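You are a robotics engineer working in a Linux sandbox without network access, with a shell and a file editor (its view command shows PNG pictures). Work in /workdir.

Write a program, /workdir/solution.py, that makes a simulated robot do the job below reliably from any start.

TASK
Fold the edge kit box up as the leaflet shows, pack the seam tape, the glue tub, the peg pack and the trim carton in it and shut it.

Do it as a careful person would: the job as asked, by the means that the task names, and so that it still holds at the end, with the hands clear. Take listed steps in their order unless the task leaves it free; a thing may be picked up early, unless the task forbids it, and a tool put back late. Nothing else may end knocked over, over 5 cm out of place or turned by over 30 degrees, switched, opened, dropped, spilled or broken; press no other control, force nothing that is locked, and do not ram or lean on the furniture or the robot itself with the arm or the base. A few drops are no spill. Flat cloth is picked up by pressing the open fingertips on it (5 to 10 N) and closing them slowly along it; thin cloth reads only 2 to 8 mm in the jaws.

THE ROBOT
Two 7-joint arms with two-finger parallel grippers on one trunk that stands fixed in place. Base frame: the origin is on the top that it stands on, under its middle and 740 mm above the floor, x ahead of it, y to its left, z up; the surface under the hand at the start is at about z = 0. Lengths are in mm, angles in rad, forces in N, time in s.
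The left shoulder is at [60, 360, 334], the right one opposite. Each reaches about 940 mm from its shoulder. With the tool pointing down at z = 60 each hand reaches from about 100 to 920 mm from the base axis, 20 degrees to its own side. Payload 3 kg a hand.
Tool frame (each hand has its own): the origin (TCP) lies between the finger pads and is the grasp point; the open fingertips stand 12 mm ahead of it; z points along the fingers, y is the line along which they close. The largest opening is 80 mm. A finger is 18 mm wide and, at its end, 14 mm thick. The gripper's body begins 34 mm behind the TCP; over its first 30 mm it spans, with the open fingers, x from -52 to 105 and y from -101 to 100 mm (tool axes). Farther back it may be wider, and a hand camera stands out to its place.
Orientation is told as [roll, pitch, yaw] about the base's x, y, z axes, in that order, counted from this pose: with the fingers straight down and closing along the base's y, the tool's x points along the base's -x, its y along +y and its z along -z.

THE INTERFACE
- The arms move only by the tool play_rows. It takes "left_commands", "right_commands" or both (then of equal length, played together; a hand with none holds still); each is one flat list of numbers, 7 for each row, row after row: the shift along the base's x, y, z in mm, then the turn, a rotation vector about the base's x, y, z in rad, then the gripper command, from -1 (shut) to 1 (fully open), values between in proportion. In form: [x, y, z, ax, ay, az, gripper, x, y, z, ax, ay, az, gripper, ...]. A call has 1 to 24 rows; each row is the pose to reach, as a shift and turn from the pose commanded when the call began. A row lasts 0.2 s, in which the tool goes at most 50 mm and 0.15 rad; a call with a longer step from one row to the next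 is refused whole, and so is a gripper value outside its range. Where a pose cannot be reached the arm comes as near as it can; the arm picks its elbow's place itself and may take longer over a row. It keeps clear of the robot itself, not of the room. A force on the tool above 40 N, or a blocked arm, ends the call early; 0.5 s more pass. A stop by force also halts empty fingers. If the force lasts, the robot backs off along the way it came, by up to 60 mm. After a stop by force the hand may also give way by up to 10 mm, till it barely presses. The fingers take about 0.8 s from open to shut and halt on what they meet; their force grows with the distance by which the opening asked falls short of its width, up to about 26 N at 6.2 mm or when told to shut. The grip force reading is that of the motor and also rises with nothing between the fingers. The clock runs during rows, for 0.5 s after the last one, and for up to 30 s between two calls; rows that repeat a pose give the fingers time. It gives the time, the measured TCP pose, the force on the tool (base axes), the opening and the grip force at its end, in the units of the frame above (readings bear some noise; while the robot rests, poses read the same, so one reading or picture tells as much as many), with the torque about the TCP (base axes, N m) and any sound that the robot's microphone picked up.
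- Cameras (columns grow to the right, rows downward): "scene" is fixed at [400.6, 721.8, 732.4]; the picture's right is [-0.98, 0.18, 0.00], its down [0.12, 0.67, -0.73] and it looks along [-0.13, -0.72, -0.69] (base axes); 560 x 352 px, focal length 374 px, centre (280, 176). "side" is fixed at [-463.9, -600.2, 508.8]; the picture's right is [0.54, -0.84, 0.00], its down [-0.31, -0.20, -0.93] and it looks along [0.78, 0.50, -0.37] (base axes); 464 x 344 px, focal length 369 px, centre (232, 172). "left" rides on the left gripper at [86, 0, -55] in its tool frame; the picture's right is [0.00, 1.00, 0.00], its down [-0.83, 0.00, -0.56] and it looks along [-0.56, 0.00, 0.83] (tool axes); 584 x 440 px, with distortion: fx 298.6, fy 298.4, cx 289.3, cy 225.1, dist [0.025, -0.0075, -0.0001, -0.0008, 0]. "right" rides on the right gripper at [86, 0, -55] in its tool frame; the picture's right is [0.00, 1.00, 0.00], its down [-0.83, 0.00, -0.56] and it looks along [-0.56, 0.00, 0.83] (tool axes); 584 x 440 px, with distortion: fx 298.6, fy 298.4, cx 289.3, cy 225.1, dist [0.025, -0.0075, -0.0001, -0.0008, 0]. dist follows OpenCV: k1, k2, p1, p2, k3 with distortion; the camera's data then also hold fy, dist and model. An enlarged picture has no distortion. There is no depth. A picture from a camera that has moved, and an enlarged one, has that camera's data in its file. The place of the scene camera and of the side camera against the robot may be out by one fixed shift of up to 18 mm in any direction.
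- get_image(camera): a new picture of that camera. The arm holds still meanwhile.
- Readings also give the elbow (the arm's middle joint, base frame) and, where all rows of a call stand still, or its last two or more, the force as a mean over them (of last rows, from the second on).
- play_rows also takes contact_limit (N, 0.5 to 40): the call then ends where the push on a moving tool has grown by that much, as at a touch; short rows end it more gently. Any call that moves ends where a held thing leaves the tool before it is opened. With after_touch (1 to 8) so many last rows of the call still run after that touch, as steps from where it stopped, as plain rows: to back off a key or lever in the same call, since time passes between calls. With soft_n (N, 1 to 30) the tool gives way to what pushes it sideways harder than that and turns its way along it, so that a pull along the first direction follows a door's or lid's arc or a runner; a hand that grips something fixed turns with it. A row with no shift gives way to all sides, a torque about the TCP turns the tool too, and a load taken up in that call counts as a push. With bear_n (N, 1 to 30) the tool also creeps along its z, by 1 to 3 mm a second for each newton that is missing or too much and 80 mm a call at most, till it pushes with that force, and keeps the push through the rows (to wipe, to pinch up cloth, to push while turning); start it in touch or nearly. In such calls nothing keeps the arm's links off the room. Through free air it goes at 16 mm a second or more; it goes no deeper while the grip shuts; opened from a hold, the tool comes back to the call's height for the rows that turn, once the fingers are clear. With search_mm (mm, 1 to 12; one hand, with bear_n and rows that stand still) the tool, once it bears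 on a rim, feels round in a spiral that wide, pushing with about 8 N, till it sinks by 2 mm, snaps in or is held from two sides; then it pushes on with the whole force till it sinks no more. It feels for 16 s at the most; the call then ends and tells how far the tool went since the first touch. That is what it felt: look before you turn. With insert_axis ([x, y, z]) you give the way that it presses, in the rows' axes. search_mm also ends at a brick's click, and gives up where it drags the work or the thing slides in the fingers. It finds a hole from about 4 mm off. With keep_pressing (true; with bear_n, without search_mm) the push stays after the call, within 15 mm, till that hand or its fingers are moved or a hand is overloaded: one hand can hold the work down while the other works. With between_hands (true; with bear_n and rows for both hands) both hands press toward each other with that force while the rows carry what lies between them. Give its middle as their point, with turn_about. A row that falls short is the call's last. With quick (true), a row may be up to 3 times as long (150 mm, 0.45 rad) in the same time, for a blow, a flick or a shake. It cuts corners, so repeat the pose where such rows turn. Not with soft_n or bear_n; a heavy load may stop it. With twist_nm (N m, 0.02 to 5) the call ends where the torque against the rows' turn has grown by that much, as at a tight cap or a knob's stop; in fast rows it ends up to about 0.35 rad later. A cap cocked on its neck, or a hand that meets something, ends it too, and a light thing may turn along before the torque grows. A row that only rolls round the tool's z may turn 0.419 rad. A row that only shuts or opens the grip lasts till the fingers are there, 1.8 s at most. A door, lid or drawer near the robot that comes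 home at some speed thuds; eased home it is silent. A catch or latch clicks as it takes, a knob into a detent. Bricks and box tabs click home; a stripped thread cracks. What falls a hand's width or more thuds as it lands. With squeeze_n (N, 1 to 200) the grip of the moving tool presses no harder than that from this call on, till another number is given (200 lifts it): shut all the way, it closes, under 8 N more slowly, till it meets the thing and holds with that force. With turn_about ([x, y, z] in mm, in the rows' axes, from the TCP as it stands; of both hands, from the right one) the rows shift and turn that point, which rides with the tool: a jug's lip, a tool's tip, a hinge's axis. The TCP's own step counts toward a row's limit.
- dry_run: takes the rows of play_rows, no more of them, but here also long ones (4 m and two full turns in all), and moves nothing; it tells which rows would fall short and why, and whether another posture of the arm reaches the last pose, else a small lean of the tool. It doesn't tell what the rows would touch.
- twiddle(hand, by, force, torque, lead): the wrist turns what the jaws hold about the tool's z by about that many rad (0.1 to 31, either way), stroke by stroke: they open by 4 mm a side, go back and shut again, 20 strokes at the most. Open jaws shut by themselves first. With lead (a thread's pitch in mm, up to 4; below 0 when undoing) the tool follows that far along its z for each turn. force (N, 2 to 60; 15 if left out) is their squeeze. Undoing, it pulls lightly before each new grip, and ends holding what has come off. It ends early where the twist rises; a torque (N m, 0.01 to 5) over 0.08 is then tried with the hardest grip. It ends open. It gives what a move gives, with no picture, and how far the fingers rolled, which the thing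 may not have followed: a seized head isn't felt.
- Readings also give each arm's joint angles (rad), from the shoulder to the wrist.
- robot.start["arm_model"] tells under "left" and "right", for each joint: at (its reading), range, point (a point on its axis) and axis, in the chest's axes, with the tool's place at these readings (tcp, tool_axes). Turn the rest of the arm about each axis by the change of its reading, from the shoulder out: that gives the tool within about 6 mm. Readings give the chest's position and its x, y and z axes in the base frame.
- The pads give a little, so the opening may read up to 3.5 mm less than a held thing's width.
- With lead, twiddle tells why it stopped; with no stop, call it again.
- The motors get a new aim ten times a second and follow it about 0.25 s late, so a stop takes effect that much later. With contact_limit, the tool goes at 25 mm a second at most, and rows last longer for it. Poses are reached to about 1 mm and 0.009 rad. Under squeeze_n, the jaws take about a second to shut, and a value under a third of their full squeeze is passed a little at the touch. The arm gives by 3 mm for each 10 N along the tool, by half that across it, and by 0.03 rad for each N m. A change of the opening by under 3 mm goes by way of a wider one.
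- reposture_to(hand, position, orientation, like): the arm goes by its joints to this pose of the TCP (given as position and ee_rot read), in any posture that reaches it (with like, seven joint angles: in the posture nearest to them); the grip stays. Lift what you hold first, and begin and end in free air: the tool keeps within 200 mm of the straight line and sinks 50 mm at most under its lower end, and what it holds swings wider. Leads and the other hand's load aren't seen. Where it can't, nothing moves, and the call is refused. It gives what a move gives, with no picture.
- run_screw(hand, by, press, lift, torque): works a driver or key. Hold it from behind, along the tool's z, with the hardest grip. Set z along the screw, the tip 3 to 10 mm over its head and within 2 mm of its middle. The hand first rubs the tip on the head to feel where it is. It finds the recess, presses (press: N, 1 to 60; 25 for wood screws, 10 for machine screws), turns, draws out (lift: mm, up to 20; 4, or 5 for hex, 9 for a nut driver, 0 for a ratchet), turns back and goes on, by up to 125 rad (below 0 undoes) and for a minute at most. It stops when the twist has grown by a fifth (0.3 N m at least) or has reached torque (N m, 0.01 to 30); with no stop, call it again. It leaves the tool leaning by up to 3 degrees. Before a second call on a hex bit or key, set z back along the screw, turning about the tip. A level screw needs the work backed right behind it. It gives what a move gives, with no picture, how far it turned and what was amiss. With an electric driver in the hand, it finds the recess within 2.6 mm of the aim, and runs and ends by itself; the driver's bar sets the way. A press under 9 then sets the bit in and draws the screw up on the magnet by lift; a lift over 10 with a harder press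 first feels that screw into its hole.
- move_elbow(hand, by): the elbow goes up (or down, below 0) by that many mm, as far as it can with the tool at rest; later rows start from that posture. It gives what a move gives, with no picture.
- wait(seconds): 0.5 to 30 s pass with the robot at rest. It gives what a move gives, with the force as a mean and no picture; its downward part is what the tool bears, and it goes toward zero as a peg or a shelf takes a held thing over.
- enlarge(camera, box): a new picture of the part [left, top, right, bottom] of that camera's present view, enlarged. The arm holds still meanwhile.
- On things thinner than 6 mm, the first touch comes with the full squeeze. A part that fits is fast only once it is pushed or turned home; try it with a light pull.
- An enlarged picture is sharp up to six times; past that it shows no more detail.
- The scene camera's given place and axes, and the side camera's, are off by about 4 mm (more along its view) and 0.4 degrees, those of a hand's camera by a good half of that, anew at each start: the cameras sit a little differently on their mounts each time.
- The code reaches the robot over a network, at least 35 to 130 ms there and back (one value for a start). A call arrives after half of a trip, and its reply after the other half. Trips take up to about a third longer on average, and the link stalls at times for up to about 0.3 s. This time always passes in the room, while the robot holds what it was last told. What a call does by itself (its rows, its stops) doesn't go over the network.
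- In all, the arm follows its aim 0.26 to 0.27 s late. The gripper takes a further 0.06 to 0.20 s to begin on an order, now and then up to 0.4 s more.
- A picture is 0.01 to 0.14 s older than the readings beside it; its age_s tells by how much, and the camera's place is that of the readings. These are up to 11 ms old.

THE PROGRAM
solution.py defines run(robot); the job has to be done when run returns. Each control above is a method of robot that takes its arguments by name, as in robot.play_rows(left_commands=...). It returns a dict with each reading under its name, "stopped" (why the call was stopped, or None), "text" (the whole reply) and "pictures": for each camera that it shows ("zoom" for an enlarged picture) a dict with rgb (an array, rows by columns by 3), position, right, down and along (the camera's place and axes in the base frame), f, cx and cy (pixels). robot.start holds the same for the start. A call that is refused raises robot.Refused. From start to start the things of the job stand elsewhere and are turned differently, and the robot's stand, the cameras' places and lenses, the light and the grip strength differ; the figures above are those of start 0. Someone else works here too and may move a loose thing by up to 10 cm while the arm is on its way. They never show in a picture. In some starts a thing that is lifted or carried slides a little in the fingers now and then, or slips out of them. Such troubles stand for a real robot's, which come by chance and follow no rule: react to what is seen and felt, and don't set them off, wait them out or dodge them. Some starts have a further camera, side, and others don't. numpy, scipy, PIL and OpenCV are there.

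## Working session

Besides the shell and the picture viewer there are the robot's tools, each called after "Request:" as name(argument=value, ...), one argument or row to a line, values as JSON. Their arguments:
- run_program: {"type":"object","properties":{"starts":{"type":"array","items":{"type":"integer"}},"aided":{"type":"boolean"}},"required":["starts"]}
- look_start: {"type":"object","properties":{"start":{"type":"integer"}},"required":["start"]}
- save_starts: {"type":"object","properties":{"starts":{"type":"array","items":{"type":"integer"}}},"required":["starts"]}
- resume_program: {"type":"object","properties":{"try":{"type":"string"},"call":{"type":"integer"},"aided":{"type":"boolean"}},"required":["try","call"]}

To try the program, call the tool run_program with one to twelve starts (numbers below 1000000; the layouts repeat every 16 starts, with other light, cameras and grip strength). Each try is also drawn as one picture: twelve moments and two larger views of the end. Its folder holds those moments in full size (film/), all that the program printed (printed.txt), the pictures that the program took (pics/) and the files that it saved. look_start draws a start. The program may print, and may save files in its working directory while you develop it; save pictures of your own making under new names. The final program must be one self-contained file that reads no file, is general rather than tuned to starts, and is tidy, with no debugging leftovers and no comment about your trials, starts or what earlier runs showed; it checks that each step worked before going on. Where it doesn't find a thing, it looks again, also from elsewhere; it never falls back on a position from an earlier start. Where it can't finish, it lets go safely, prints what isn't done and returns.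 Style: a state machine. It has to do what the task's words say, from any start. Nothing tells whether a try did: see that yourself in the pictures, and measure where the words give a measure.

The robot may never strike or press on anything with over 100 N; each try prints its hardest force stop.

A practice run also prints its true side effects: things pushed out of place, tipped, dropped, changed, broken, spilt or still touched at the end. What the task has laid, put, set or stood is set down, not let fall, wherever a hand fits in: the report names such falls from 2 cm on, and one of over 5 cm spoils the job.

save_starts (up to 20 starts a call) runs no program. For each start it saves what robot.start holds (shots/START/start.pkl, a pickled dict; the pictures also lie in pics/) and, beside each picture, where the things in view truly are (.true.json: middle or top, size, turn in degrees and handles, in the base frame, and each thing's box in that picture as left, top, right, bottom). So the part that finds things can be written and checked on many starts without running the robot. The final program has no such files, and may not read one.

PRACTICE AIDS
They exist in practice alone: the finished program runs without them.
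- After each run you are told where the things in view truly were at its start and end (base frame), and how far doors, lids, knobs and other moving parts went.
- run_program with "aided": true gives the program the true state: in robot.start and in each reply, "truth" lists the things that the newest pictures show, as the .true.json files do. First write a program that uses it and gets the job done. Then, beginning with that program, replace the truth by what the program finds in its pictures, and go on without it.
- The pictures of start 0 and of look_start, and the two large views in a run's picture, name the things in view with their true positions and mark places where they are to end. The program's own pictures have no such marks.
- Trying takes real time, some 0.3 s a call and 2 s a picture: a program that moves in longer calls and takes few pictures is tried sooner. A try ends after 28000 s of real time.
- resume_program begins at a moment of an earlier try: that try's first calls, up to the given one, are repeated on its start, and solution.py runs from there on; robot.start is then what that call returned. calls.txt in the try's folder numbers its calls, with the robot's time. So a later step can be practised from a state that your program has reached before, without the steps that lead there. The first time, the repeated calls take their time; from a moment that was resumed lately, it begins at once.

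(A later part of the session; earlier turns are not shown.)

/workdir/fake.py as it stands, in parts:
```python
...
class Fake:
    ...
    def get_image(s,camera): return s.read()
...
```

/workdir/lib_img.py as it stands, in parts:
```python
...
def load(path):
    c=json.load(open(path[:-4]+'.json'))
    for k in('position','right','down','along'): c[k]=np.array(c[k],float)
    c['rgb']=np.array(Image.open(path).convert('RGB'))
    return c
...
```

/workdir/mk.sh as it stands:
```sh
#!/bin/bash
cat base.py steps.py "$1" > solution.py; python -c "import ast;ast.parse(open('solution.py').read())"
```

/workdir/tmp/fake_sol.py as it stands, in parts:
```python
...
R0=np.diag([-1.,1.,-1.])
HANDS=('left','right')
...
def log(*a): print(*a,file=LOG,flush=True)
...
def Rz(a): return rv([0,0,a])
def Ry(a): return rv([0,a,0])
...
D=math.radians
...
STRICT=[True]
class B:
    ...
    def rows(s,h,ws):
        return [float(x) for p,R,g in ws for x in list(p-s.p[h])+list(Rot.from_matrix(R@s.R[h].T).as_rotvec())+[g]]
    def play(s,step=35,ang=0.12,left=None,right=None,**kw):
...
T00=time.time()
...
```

View /workdir/tmp/leaf.png

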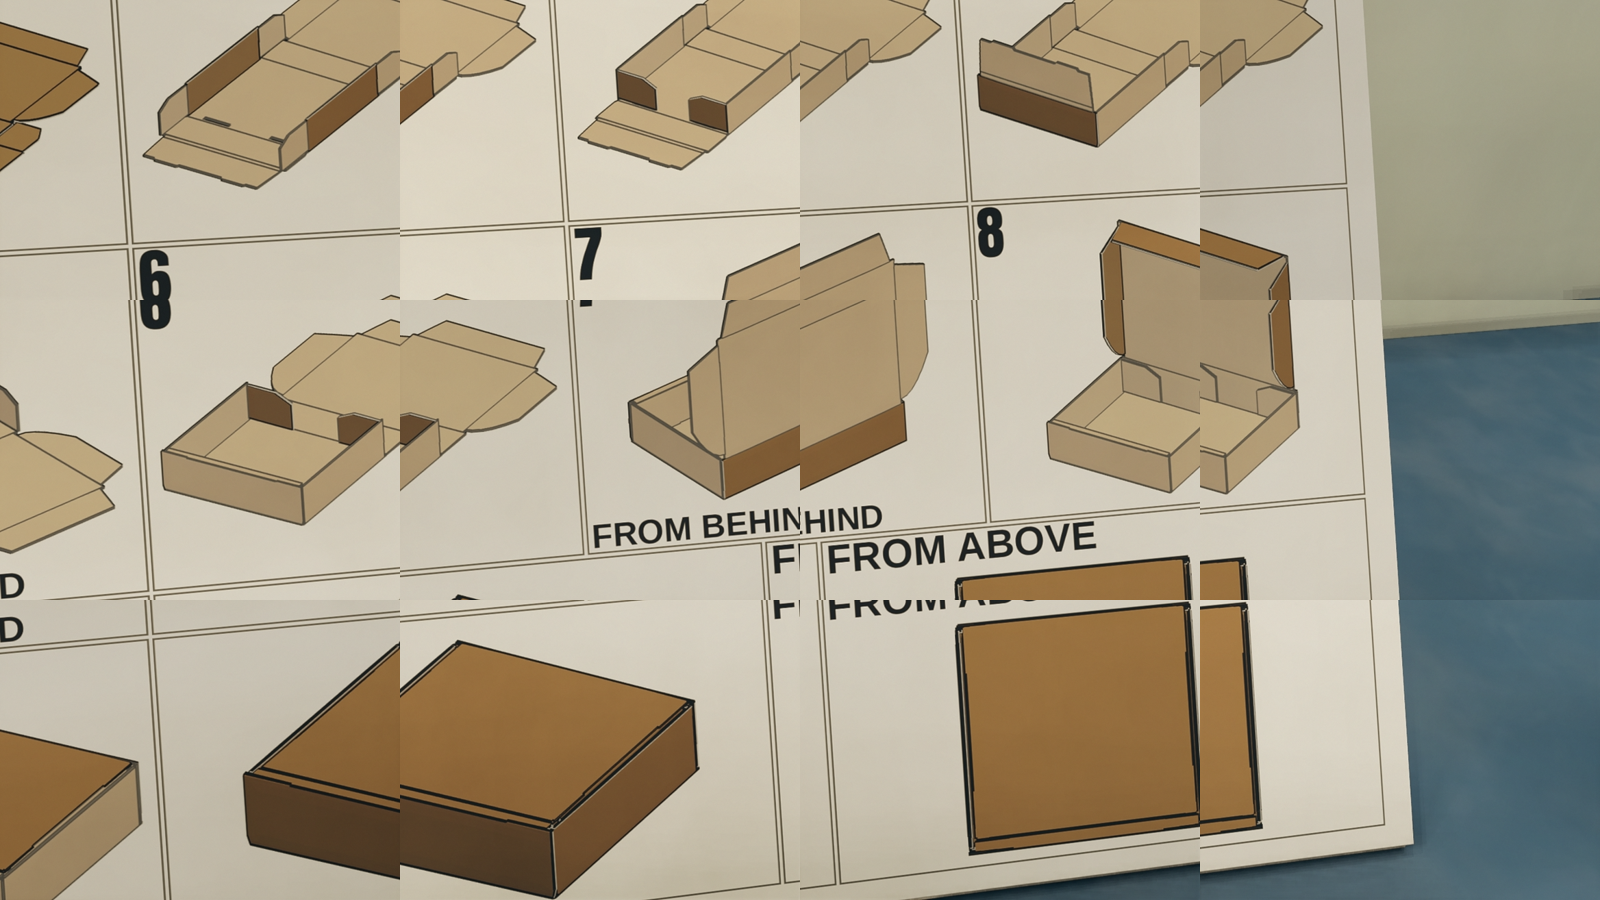

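```bash
cd /workdir && cat lib_img.py mont.py; cat e1.py; sed -n '/^Q0\|^@safe/,$p' runs/044_start1/solution.py | tail -12; sed -n '/^@safe/,$p' runs/049_start1/solution.py; cat shots/0/pics/000_scene.true.json | head -c 1500; ls shots/0 shots/0/pics
```

```text
import json, numpy as np, cv2, glob
from PIL import Image
def load(path):
    c=json.load(open(path[:-4]+'.json'))
    for k in('position','right','down','along'): c[k]=np.array(c[k],float)
    c['rgb']=np.array(Image.open(path).convert('RGB'))
    return c
def project(c,P):
    d=np.asarray(P,float)-c['position']
    z=d@c['along']; x=d@c['right']/z; y=d@c['down']/z
    if 'dist' in c and c['dist'] is not None:
        k1,k2,p1,p2,k3=c['dist']; r2=x*x+y*y; g=1+k1*r2+k2*r2*r2+k3*r2**3
        x,y=x*g+2*p1*x*y+p2*(r2+2*x*x), y*g+p1*(r2+2*y*y)+2*p2*x*y
    return np.stack([c['cx']+c['f']*x,c['cy']+c.get('fy',c['f'])*y],-1),z
def ortho(c,o,yaw,xr,yr,res,z=3.):
    """top view, box frame: columns = +x, rows = -y"""
    xs=np.arange(xr[0],xr[1],res); ys=np.arange(yr[1],yr[0],-res)
    X,Y=np.meshgrid(xs,ys); cs,sn=np.cos(yaw),np.sin(yaw)
    P=np.stack([o[0]+cs*X-sn*Y,o[1]+sn*X+cs*Y,np.full_like(X,z)],-1)
    uv,zz=project(c,P); uv=uv.astype(np.float32)-0.5
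    im=cv2.remap(c['rgb'],uv[...,0],uv[...,1],cv2.INTER_CUBIC,borderValue=0)
    h,w=c['rgb'].shape[:2]
    ok=(uv[...,0]>=1)&(uv[...,0]<w-2)&(uv[...,1]>=1)&(uv[...,1]<h-2)&(zz>0)
    return im,ok
def plane_view(c,o,ex,ey,xr,yr,res,grid=10):
    xs=np.arange(xr[0],xr[1],res); ys=np.arange(yr[1],yr[0],-res)
    X,Y=np.meshgrid(xs,ys)
    P=np.array(o,float)+X[...,None]*np.array(ex,float)+Y[...,None]*np.array(ey,float)
    uv,zz=project(c,P); uv=uv.astype(np.float32)-0.5
    im=cv2.remap(c['rgb'],uv[...,0],uv[...,1],cv2.INTER_CUBIC,borderValue=0).copy()
    ov=im.copy()
    for x in range(int(np.ceil(xr[0]/grid))*grid,int(xr[1]),grid):
        u=int((x-xr[0])/res); cv2.line(ov,(u,0),(u,im.shape[0]),(255,0,0)); 
    for y in range(int(np.ceil(yr[0]/grid))*grid,int(yr[1]),grid):
        v=int((yr[1]-y)/res); cv2.line(ov,(0,v),(im.shape[1],v),(255,0,0))
    im=cv2.addWeighted(im,0.75,ov,0.25,0)
    for x in range(int(np.ceil(xr[0]/grid))*grid,int(xr[1]),grid): cv2.putText(im,str(x),(int((x-xr[0])/res)-8,10),0,0.33,(255,255,0))
    for y in range(int(np.ceil(yr[0]/grid))*grid,int(yr[1]),grid): cv2.putText(im,str(y),(0,int((yr[1]-y)/res)+3),0,0.33,(255,255,0))
    return im
import sys
from PIL import Image
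a=[Image.open(p).convert('RGB') for p in sys.argv[1:]]
n=len(a); c=min(n,2) if n<5 else 3; w=max(x.width for x in a); h=max(x.height for x in a)
o=Image.new('RGB',(w*c,h*((n+c-1)//c)))
for i,x in enumerate(a): o.paste(x,(w*(i%c),h*(i//c)))
o.save('/workdir/tmp/v.png')
@safe
def run(b):
    X=mkbox(246,-175,19); h='right'
    R=X.R(90,30,90)
    b.play(left=[([400,200,300],R0,1)],right=[edge_pose(X,0,-75.5,120,R)+(1,)])
    drag(b,X,mkbox(275,-48,0)); X=mkbox(275,-48,0)
    b.play(left=[(X.P(65,170,200),X.R(-90),-1),(X.P(65,110,150),X.R(-179),-1)],right=[(X.P(30,-100,140),X.R(100),1),(X.P(-100,-40,130),X.R(179),1)],ang=0.14)
    side(b,X,-1)
    b.play(left=[(X.P(30,140,130),X.R(-90),-1),(X.P(-45,90,130),X.R(0),-1)],right=[(X.P(30,-110,130),X.R(90),1),(X.P(140,-80,130),X.R(0),1)],ang=0.14)
    side(b,X,1)
    b.play(left=[(X.P(30,110,130),X.R(-90),-1)],right=[(X.P(90,-140,130),X.R(90),1)],ang=0.14)
    ear(b,X,1,-1,140,mkbox(275,-52,12))
    X=mkbox(275,-52,12); ear(b,X,-1,-1,140,mkbox(295,-20,27))
    X=mkbox(295,-20,27)
    b.play(left=[(X.P(0,60,100),X.R(-90,10,90),-1)],right=[(X.P(0,-190,130),X.R(90),1)],ang=0.14); rep(b,X,'end')
    front(b,X)
    tuck(b,X)
@safe
def run(b):
    FAKE=type(b.r).__name__=='Fake'
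    X=mkbox(295,-20,27) if FAKE else true_box(b.last)
    b.play(left=[(X.P(60,110,250),X.R(-150),-1)],right=[(X.P(30,-200,250),X.R(90),1)],ang=0.14)
    b.posture('left',b.p['left'],b.R['left']); b.posture('right',b.p['right'],b.R['right']); rep(b,X,'home')
    b.play(left=[(X.P(-10,80,130),X.R(-180,10,90),-1)],right=[(X.P(0,-190,130),X.R(90),1)],ang=0.14); look(b,'right'); rep(b,X,'end')
    if not FAKE: X=true_box(b.last)
    front(b,X)
    if not FAKE: X=true_box(b.last)
    tuck(b,X)
@safe
def run(b):
    X=now(b,mkbox(296,-19,26)); assume(b,left_side=90,right_side=90,front_wall=90,wall_top=90,inner_wall=90,left_front_ear=90,right_front_ear=90)
    RH=lambda X:X.R(90,15,-90)
    b.play(left=[(b.p['left']+[0,0,70],b.R['left']),([300,150,250],Rz(D(-90))@R0,-1)],right=[([380,-170,250],X.R(90),0)],ang=0.14)
    b.posture('left',b.p['left'],b.R['left']); b.posture('right',b.p['right'],b.R['right']); rep(b,X,'home')
    X=now(b,X,'right')
    pinch_side(b,X,'right',1,-45,RH); X=mkbox(285,-195,-6)
    b.play(right=[X.tip(86.5,-45,24.5,RH(X))],step=12,ang=0.04); rep(b,X,'carried')
    b.play(left=[(X.P(-60,170,130),X.R(-90))]); X=now(b,X,'left')
    back_ear(b,X,-1); assume(b,left_back_ear=90); X=now(b,X)
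    back_ear(b,X,1); assume(b,right_back_ear=90)
    b.still('right',3,g=0); b.play(right=[(b.p['right']+[0,0,80],b.R['right'])]); home(b,X,-90,90)
    X=now(b,X,'left'); flap(b,X); assume(b,lid_flap=57); rep(b,X,'end')
{"time_s": 0.0, "things": [{"name": "edge kit box", "centre": [216.0, 85.0, 2.0], "size": [173.0, 163.0, 3.0], "yaw": 27.0, "tilt": 0, "foot_top_z": [0.0, 3.0], "box": [260, 176, 351, 243]}, {"name": "seam tape", "centre": [191.0, -189.0, 10.0], "size": [54.0, 54.0, 19.0], "yaw": -6.0, "tilt": 0, "foot_top_z": [0.0, 19.0], "box": [284, 132, 302, 148]}, {"name": "edge kit box inside", "top": [215.0, 87.0, 3.0], "size": [146.0, 126.0], "yaw": 27.0}, {"name": "glue tub", "centre": [266.0, -281.0, 12.0], "size": [50.0, 50.0, 23.0], "yaw": -82.0, "tilt": 0, "foot_top_z": [0.0, 23.0], "box": [258, 118, 273, 132]}, {"name": "peg pack", "centre": [83.0, -235.0, 11.0], "size": [80.0, 40.0, 22.0], "yaw": 92.0, "tilt": 0, "foot_top_z": [0.0, 22.0], "box": [314, 117, 333, 138]}, {"name": "trim carton", "centre": [406.0, -227.0, 10.0], "size": [70.0, 45.0, 20.0], "yaw": 148.0, "tilt": 0, "foot_top_z": [0.0, 20.0], "box": [210, 131, 237, 149]}, {"name": "box leaflet", "centre": [580.0, 83.0, 133.0], "size": [420.0, 193.0, 265.0], "yaw": -99.0, "tilt": 0, "foot_top_z": [0.0, 265.0], "box": [65, 108, 211, 305]}, {"name": "fabric bolt", "centre": [464.0, -480.0, 20.0], "size": [130.0, 480.0, 40.0], "yaw": -89.0, "tilt": 0, "foot_top_z": [0.0, 40.0], "box": [154, 78, 271, 114]}, {"name": "edge kit box right front ear", "centre": [363.0, 40.0, 2.0], "handles": [[370.0, 17.0, 2.0]], "moves": "turns", "axis": [-0.89, -0.45, 0.0], "pivot": [351.0, 66.0, 2.0], "now": -0.0, "shut_open": [90.0, 0.0],shots/0:
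pics
start.pkl

shots/0/pics:
000_left.json
000_left.png
000_left.true.json
000_right.json
000_right.png
000_right.true.json
000_scene.json
000_scene.png
000_scene.true.json
000_side.json
000_side.png
000_side.true.json
```

```bash
cd /workdir && python3 - <<'EOF'
import pickle,json,numpy as np
np.set_printoptions(precision=2,suppress=True)
for i in range(16):
    S=pickle.load(open(f'shots/{i}/start.pkl','rb'))
    T={}
    for c in S['pictures']:
        for t in json.load(open(f'shots/{i}/pics/000_{c}.true.json'))['things']: T[t['name']+str(t.get('centre',[0,0])[1]>0 if 'bolt' in t['name'] else '')]=t
    print(i,np.round(S['left_position']),np.array(S['left_ee_rot']),np.round(S['right_position']),np.array(S['right_ee_rot']),S['chest position'],T['edge kit box']['foot_top_z'],[ (k[:4],round(T[k]['yaw'])) for k in('peg pack','trim carton') if k in T], list(S['pictures']))
print(sorted(T)); print({k:v for k,v in S['pictures']['left'].items() if k!='rgb'}); print(S['arm_model']['right']['range'], [k for k in S])
EOF
cat armsim.py
```

```text
0 [556.  -9. 268.] [0. 0. 0.] [ 424. -520.  341.] [0. 0. 0.] [-0.0, 0.3, 334.1] [0.0, 3.0] [('peg ', 92), ('trim', 148)] ['scene', 'right', 'left', 'side']
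1 [485. -10. 325.] [0. 0. 0.] [ 412. -427.  341.] [0. 0. 0.] [-0.1, -0.0, 334.1] [0.0, 3.0] [('peg ', 135), ('trim', 100)] ['scene', 'right', 'left', 'side']
2 [640. -30. 317.] [0. 0. 0.] [ 418. -526.  247.] [0. 0. 0.] [-0.0, 0.0, 334.0] [0.0, 3.0] [('peg ', -171), ('trim', -180)] ['scene', 'right', 'left', 'side']
3 [616. 157. 316.] [0. 0. 0.] [ 472. -256.  293.] [0. 0. 0.] [0.0, 0.0, 334.1] [0.0, 3.0] [('peg ', -46), ('trim', 150)] ['scene', 'right', 'left', 'side']
4 [618. 267. 310.] [0. 0. 0.] [ 475. -296.  290.] [0. 0. 0.] [-0.0, 0.1, 334.0] [0.0, 3.0] [('peg ', -54), ('trim', -32)] ['scene', 'right', 'left', 'side']
5 [585. 159. 277.] [0. 0. 0.] [ 527. -417.  244.] [0. 0. 0.] [0.0, 0.1, 334.2] [0.0, 3.0] [('peg ', -17), ('trim', -42)] ['scene', 'right', 'left', 'side']
6 [551. -99. 262.] [0. 0. 0.] [  69. -780.  295.] [0. 0. 0.] [-0.0, -0.0, 333.9] [0.0, 3.0] [('peg ', -171), ('trim', -146)] ['scene', 'right', 'left', 'side']
7 [533. 223. 288.] [0. 0. 0.] [ 507. -197.  240.] [0. 0. 0.] [-0.0, -0.0, 334.1] [0.0, 3.0] [('peg ', 159), ('trim', 72)] ['scene', 'right', 'left', 'side']
8 [578. 195. 249.] [0. 0. 0.] [ 578. -274.  295.] [0. 0. 0.] [-0.1, 0.1, 334.1] [0.0, 3.0] [('peg ', 180), ('trim', -179)] ['scene', 'right', 'left', 'side']
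9 [499. 180. 337.] [0. 0. 0.] [ 523. -210.  282.] [0. 0. 0.] [0.0, 0.0, 334.1] [0.0, 3.0] [('peg ', 79), ('trim', 108)] ['scene', 'right', 'left', 'side']
10 [562. 121. 282.] [0. 0. 0.] [ 437. -339.  262.] [0. 0. 0.] [0.1, 0.1, 334.2] [0.0, 3.0] [('peg ', -113), ('trim', 152)] ['scene', 'right', 'left', 'side']
11 [553.  62. 308.] [0. 0. 0.] [ 411. -478.  248.] [0. 0. 0.] [0.1, 0.1, 334.0] [0.0, 3.0] [('peg ', -77), ('trim', -101)] ['scene', 'right', 'left', 'side']
12 [554.  76. 238.] [0. 0. 0.] [ 573. -387.  279.] [0. 0. 0.] [-0.1, 0.1, 333.9] [0.0, 3.0] [('peg ', 31), ('trim', -171)] ['scene', 'right', 'left', 'side']
13 [601. -48. 295.] [0. 0. 0.] [ 382. -419.  283.] [0. 0. 0.] [0.0, -0.4, 334.0] [0.0, 3.0] [('peg ', 139), ('trim', -98)] ['scene', 'right', 'left', 'side']
14 [654.  12. 233.] [0. 0. 0.] [ 482. -424.  332.] [0. 0. 0.] [-0.1, -0.0, 334.0] [0.0, 3.0] [('peg ', -134), ('trim', 99)] ['scene', 'right', 'left', 'side']
15 [670. 120. 284.] [0. 0. 0.] [ 518. -355.  266.] [0. 0. 0.] [0.0, -0.0, 334.2] [0.0, 3.0] [('peg ', 68), ('trim', -101)] ['scene', 'right', 'left', 'side']
['box leaflet', 'edge kit box', 'edge kit box front wall', 'edge kit box inner wall', 'edge kit box inside', 'edge kit box right back ear', 'edge kit box right front ear', 'edge kit box right side', 'edge kit box wall top', 'fabric boltFalse', 'glue tub', 'peg pack', 'seam tape', 'trim carton']
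{'position': array([584.2, 120.1, 338.9]), 'right': array([-0.,  1.,  0.]), 'down': array([ 0.83, -0.  ,  0.56]), 'along': array([ 0.56,  0.  , -0.83]), 'f': 298.6, 'cx': 289.3, 'cy': 225.1, 'fy': 298.4, 'dist': array([ 0.03, -0.01, -0.  , -0.  ,  0.  ]), 'model': 'radial', 'age_s': 0.08}
[[-2.86234, 2.86234], [-1.72788, 1.72788], [-2.86234, 2.86234], [0.10472, 3.03687], [-2.86234, 2.86234], [-0.57596, 3.12414], [-3.64774, 2.07694]] ['stopped', 'text', 'clock', 'left_position', 'left_ee_rot', 'left_force', 'left_ft_torque', 'left_grip_width', 'left_finger_force', 'left_joint angles', 'left_elbow', 'right_position', 'right_ee_rot', 'right_force', 'right_ft_torque', 'right_grip_width', 'right_finger_force', 'right_joint angles', 'right_elbow', 'chest position', 'chest axes', 'pictures', 'arm_model']
import numpy as np, math
from scipy.spatial.transform import Rotation as Rot
from kin import ARM
def track(h,q,p,R,W=np.ones(7),lam=1e-4,sub=1):
    A_=ARM[h]; lo=A_.rng[:,0]; hi=A_.rng[:,1]; q=q.copy()
    for k in range(30):
        x,Q,P,A=A_.fk(q); e=np.r_[(p-x)/1000,0.3*Rot.from_matrix(R@Q.T).as_rotvec()]
        if np.linalg.norm(e)<1e-4: break
        J=np.vstack([np.cross(A,x-P).T/1000,0.3*A.T]); w=W.copy()
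        for _ in range(3):
            dq=w*(J.T@np.linalg.solve((J*w)@J.T+lam*np.eye(6),e)); bad=((q+dq<lo)|(q+dq>hi))&(w>0)
            if not bad.any(): break
            w[bad]=0
        dq*=min(1,0.1/np.abs(dq).max()); q=np.clip(q+dq,lo,hi)
    return q,np.linalg.norm(e)*1000
def capsules(h,q):
    x,R,P,A=ARM[h].fk(q); S=P[1]; E=P[3]; u=A[2]*np.sign(A[2]@(E-S))
    Wc=P[5]+A[5]*((P[4]-P[5])@A[5]); f=A[4]*np.sign(A[4]@(Wc-E)); sd=A[5]*SIDE[h]; z=R[:,2]
    F=x-207*z
    return {'up':(S,S+230*u,62),'elbow':(E-55*A[3],E+55*A[3],60),'fore':(Wc-320*f,Wc-210*f,60),'bulge':(Wc-200*f+70*sd,Wc+85*sd,42),
     'l6':(Wc-20*sd,Wc+60*sd,52),'l67':(Wc,F,48),'l7':(F-50*z,x-125*z,45),'hand':(x-67*z-70*R[:,1],x-67*z+70*R[:,1],31),'cam':(x-62*z+90*R[:,0],x-76*z,15)}
SIDE={'left':-1,'right':1}
def segd(a,b,c,d):
    t=np.linspace(0,1,9)[:,None]; p=a+(b-a)*t; v=d-c; s=np.clip((p-c)@v/(v@v),0,1)[:,None]
    return np.linalg.norm(p-c-s*v,axis=1).min()
def gap(ql,qr,skip=('hand','cam')):
    L=capsules('left',ql); R=capsules('right',qr)
    return min((segd(*a[:2],*b[:2])-a[2]-b[2],n,m) for n,a in L.items() for m,b in R.items() if not(n in skip and m in skip))
```

```bash
cd /workdir && cat runs/*/log.txt runs/*/printed.txt 2>/dev/null | grep -a "NOTE" | sed -e 's/[0-9]\+\(\.[0-9]*\)\?/N/g; s/left/H/g; s/right/H/g' | sort | uniq -c | sort -rn | cut -c1-330 | head -24; grep -ah -A3 "dry" runs/*/printed.txt runs/*/log.txt | head -20 | cut -c1-400
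```

```text
     36    NOTE ['stopped in row N (H hand): the force on the tool passed its limit at N N (the readings are from after the stop); the commanded pose is now the measured one']
     29    NOTE ['stops so far: N, the hardest at N N']
     14    NOTE ['H hand out of reach, approached as far as the arm can: row N (row N: the arm would meet the other arm; short by N mm and N rad)']
      6    NOTE ["H hand out of reach, approached as far as the arm can: row N (row N: the arm would meet the robot's body; short by N mm and N rad)"]
      5    NOTE ['H hand out of reach, approached as far as the arm can: row N (row N: joint N, N at its end (N is at the shoulder); short by N mm and N rad)']
      2    NOTE ['the H forearm leant on something, up to N N']
      2    NOTE ['stopped in row N (H hand): the arm was blocked (hand on something outside); the commanded pose is now the measured one']
      2    NOTE ['H hand out of reach, approached as far as the arm can: row N (row N: joint N at its end (N is at the shoulder); short by N mm and N rad)']
      2    NOTE None ['H hand out of reach, approached as far as the arm can: row N (row N: joint N, N at its end (N is at the shoulder); short by N mm and N rad)']
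      1    NOTE stopped in row N (H hand): the force on the tool changed by as much as was asked; the commanded pose now lies on the row's line, as far along as the tool got ["stopped in row N (H hand): the force on the tool changed by as much as was asked; the commanded pose now lies on the row's line, as far along as the tool 
      1    NOTE ['the H wrist leant on something, up to N N']
      1    NOTE ['stops so far: N, the hardest at N N', 'stopped in row N (H hand): the force on the tool passed its limit at N N (the readings are from after the stop); the commanded pose is now the mea']
      1    NOTE ['stops so far: N, the hardest at N N', 'stopped in row N (H hand): the force on the tool passed its limit at N N (the readings are from after the stop); the commanded pose is now the me']
      1    NOTE ['stopped in row N (H hand): the held thing H the tool; the commanded pose is now the measured one']
      1    NOTE ['stopped in row N (H hand): the arm was blocked (arm near the other arm); the commanded pose is now the measured one']
      1    NOTE ['heard: click, click']
      1    NOTE ['H hand out of reach, approached as far as the arm can: row N (row N: the arm would meet the other arm; short by N mm and N rad)', 'the H wrist leant on something, up to N N']
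      1    NOTE ['H hand out of reach, approached as far as the arm can: row N (row N: the arm would meet the other arm; short by N mm and N rad)', 'the H wrist leant on something, up to N N', 'stopped in row N (H hand): the arm was blocked (forearm on the other arm); the commanded pose is now the measured one']
```

```bash
cd /workdir && cat > e.py <<'EOF'
import pickle
def eye(x,y,z,yaw=0):
    R=Rz(D(yaw))@Ry(0.593)@R0; return (np.array([x,y,z])-R@[86,0,-55],R,1)
def run(robot):
    b=B(robot); STRICT[0]=False; out=[]
    def snap(tag):
        for h in HANDS:
            r=robot.get_image(camera=h); out.append((tag,h,r['pictures'][h],r['truth']))
        log(tag,b.last['clock'],time.time()-T00,b.last['left_joint angles'],b.last['right_joint angles'])
    b.play(**{h:[([*b.p[h][:2],max(320,b.p[h][2])],R0,1),([400,y,330],R0,1)] for h,y in(('left',150),('right',-280))}); snap('C')
    b.play(left=[eye(260,20,450)],right=[eye(260,-330,450)]); snap('A2')
    b.play(left=[eye(260,310,420)],right=[eye(260,-30,420)]); snap('A1')
    b.play(left=[([310,170,260],Rz(D(-90))@R0)],right=[([310,-170,260],Rz(D(90))@R0)],ang=0.14); snap('B')
    pickle.dump(out,open('survey.pkl','wb'))
    T={t['name']:t for o in out for t in o[3]}
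    for n in('seam tape','glue tub','peg pack','trim carton'):
        if n in T and T[n]['centre'][0]<130:
            for h in HANDS:
                c=np.array(T[n]['centre']); ws=[([c[0],c[1],120],b.R[h],1),(c,b.R[h],1)]; t=time.time()
                r=robot.dry_run(**{h+'_commands':b.rows(h,ws)}); log(n,c,h,round(time.time()-t,1),{k:v for k,v in r.items() if k not in('truth','pictures')})
EOF
./mk.sh e.py; (for i in $(seq 40); do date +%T; top -bn1 | sed -n 7,12p | cut -c1-90; sleep 5; done > tmp/top.txt 2>&1 &)
```

```text
(no output)
```

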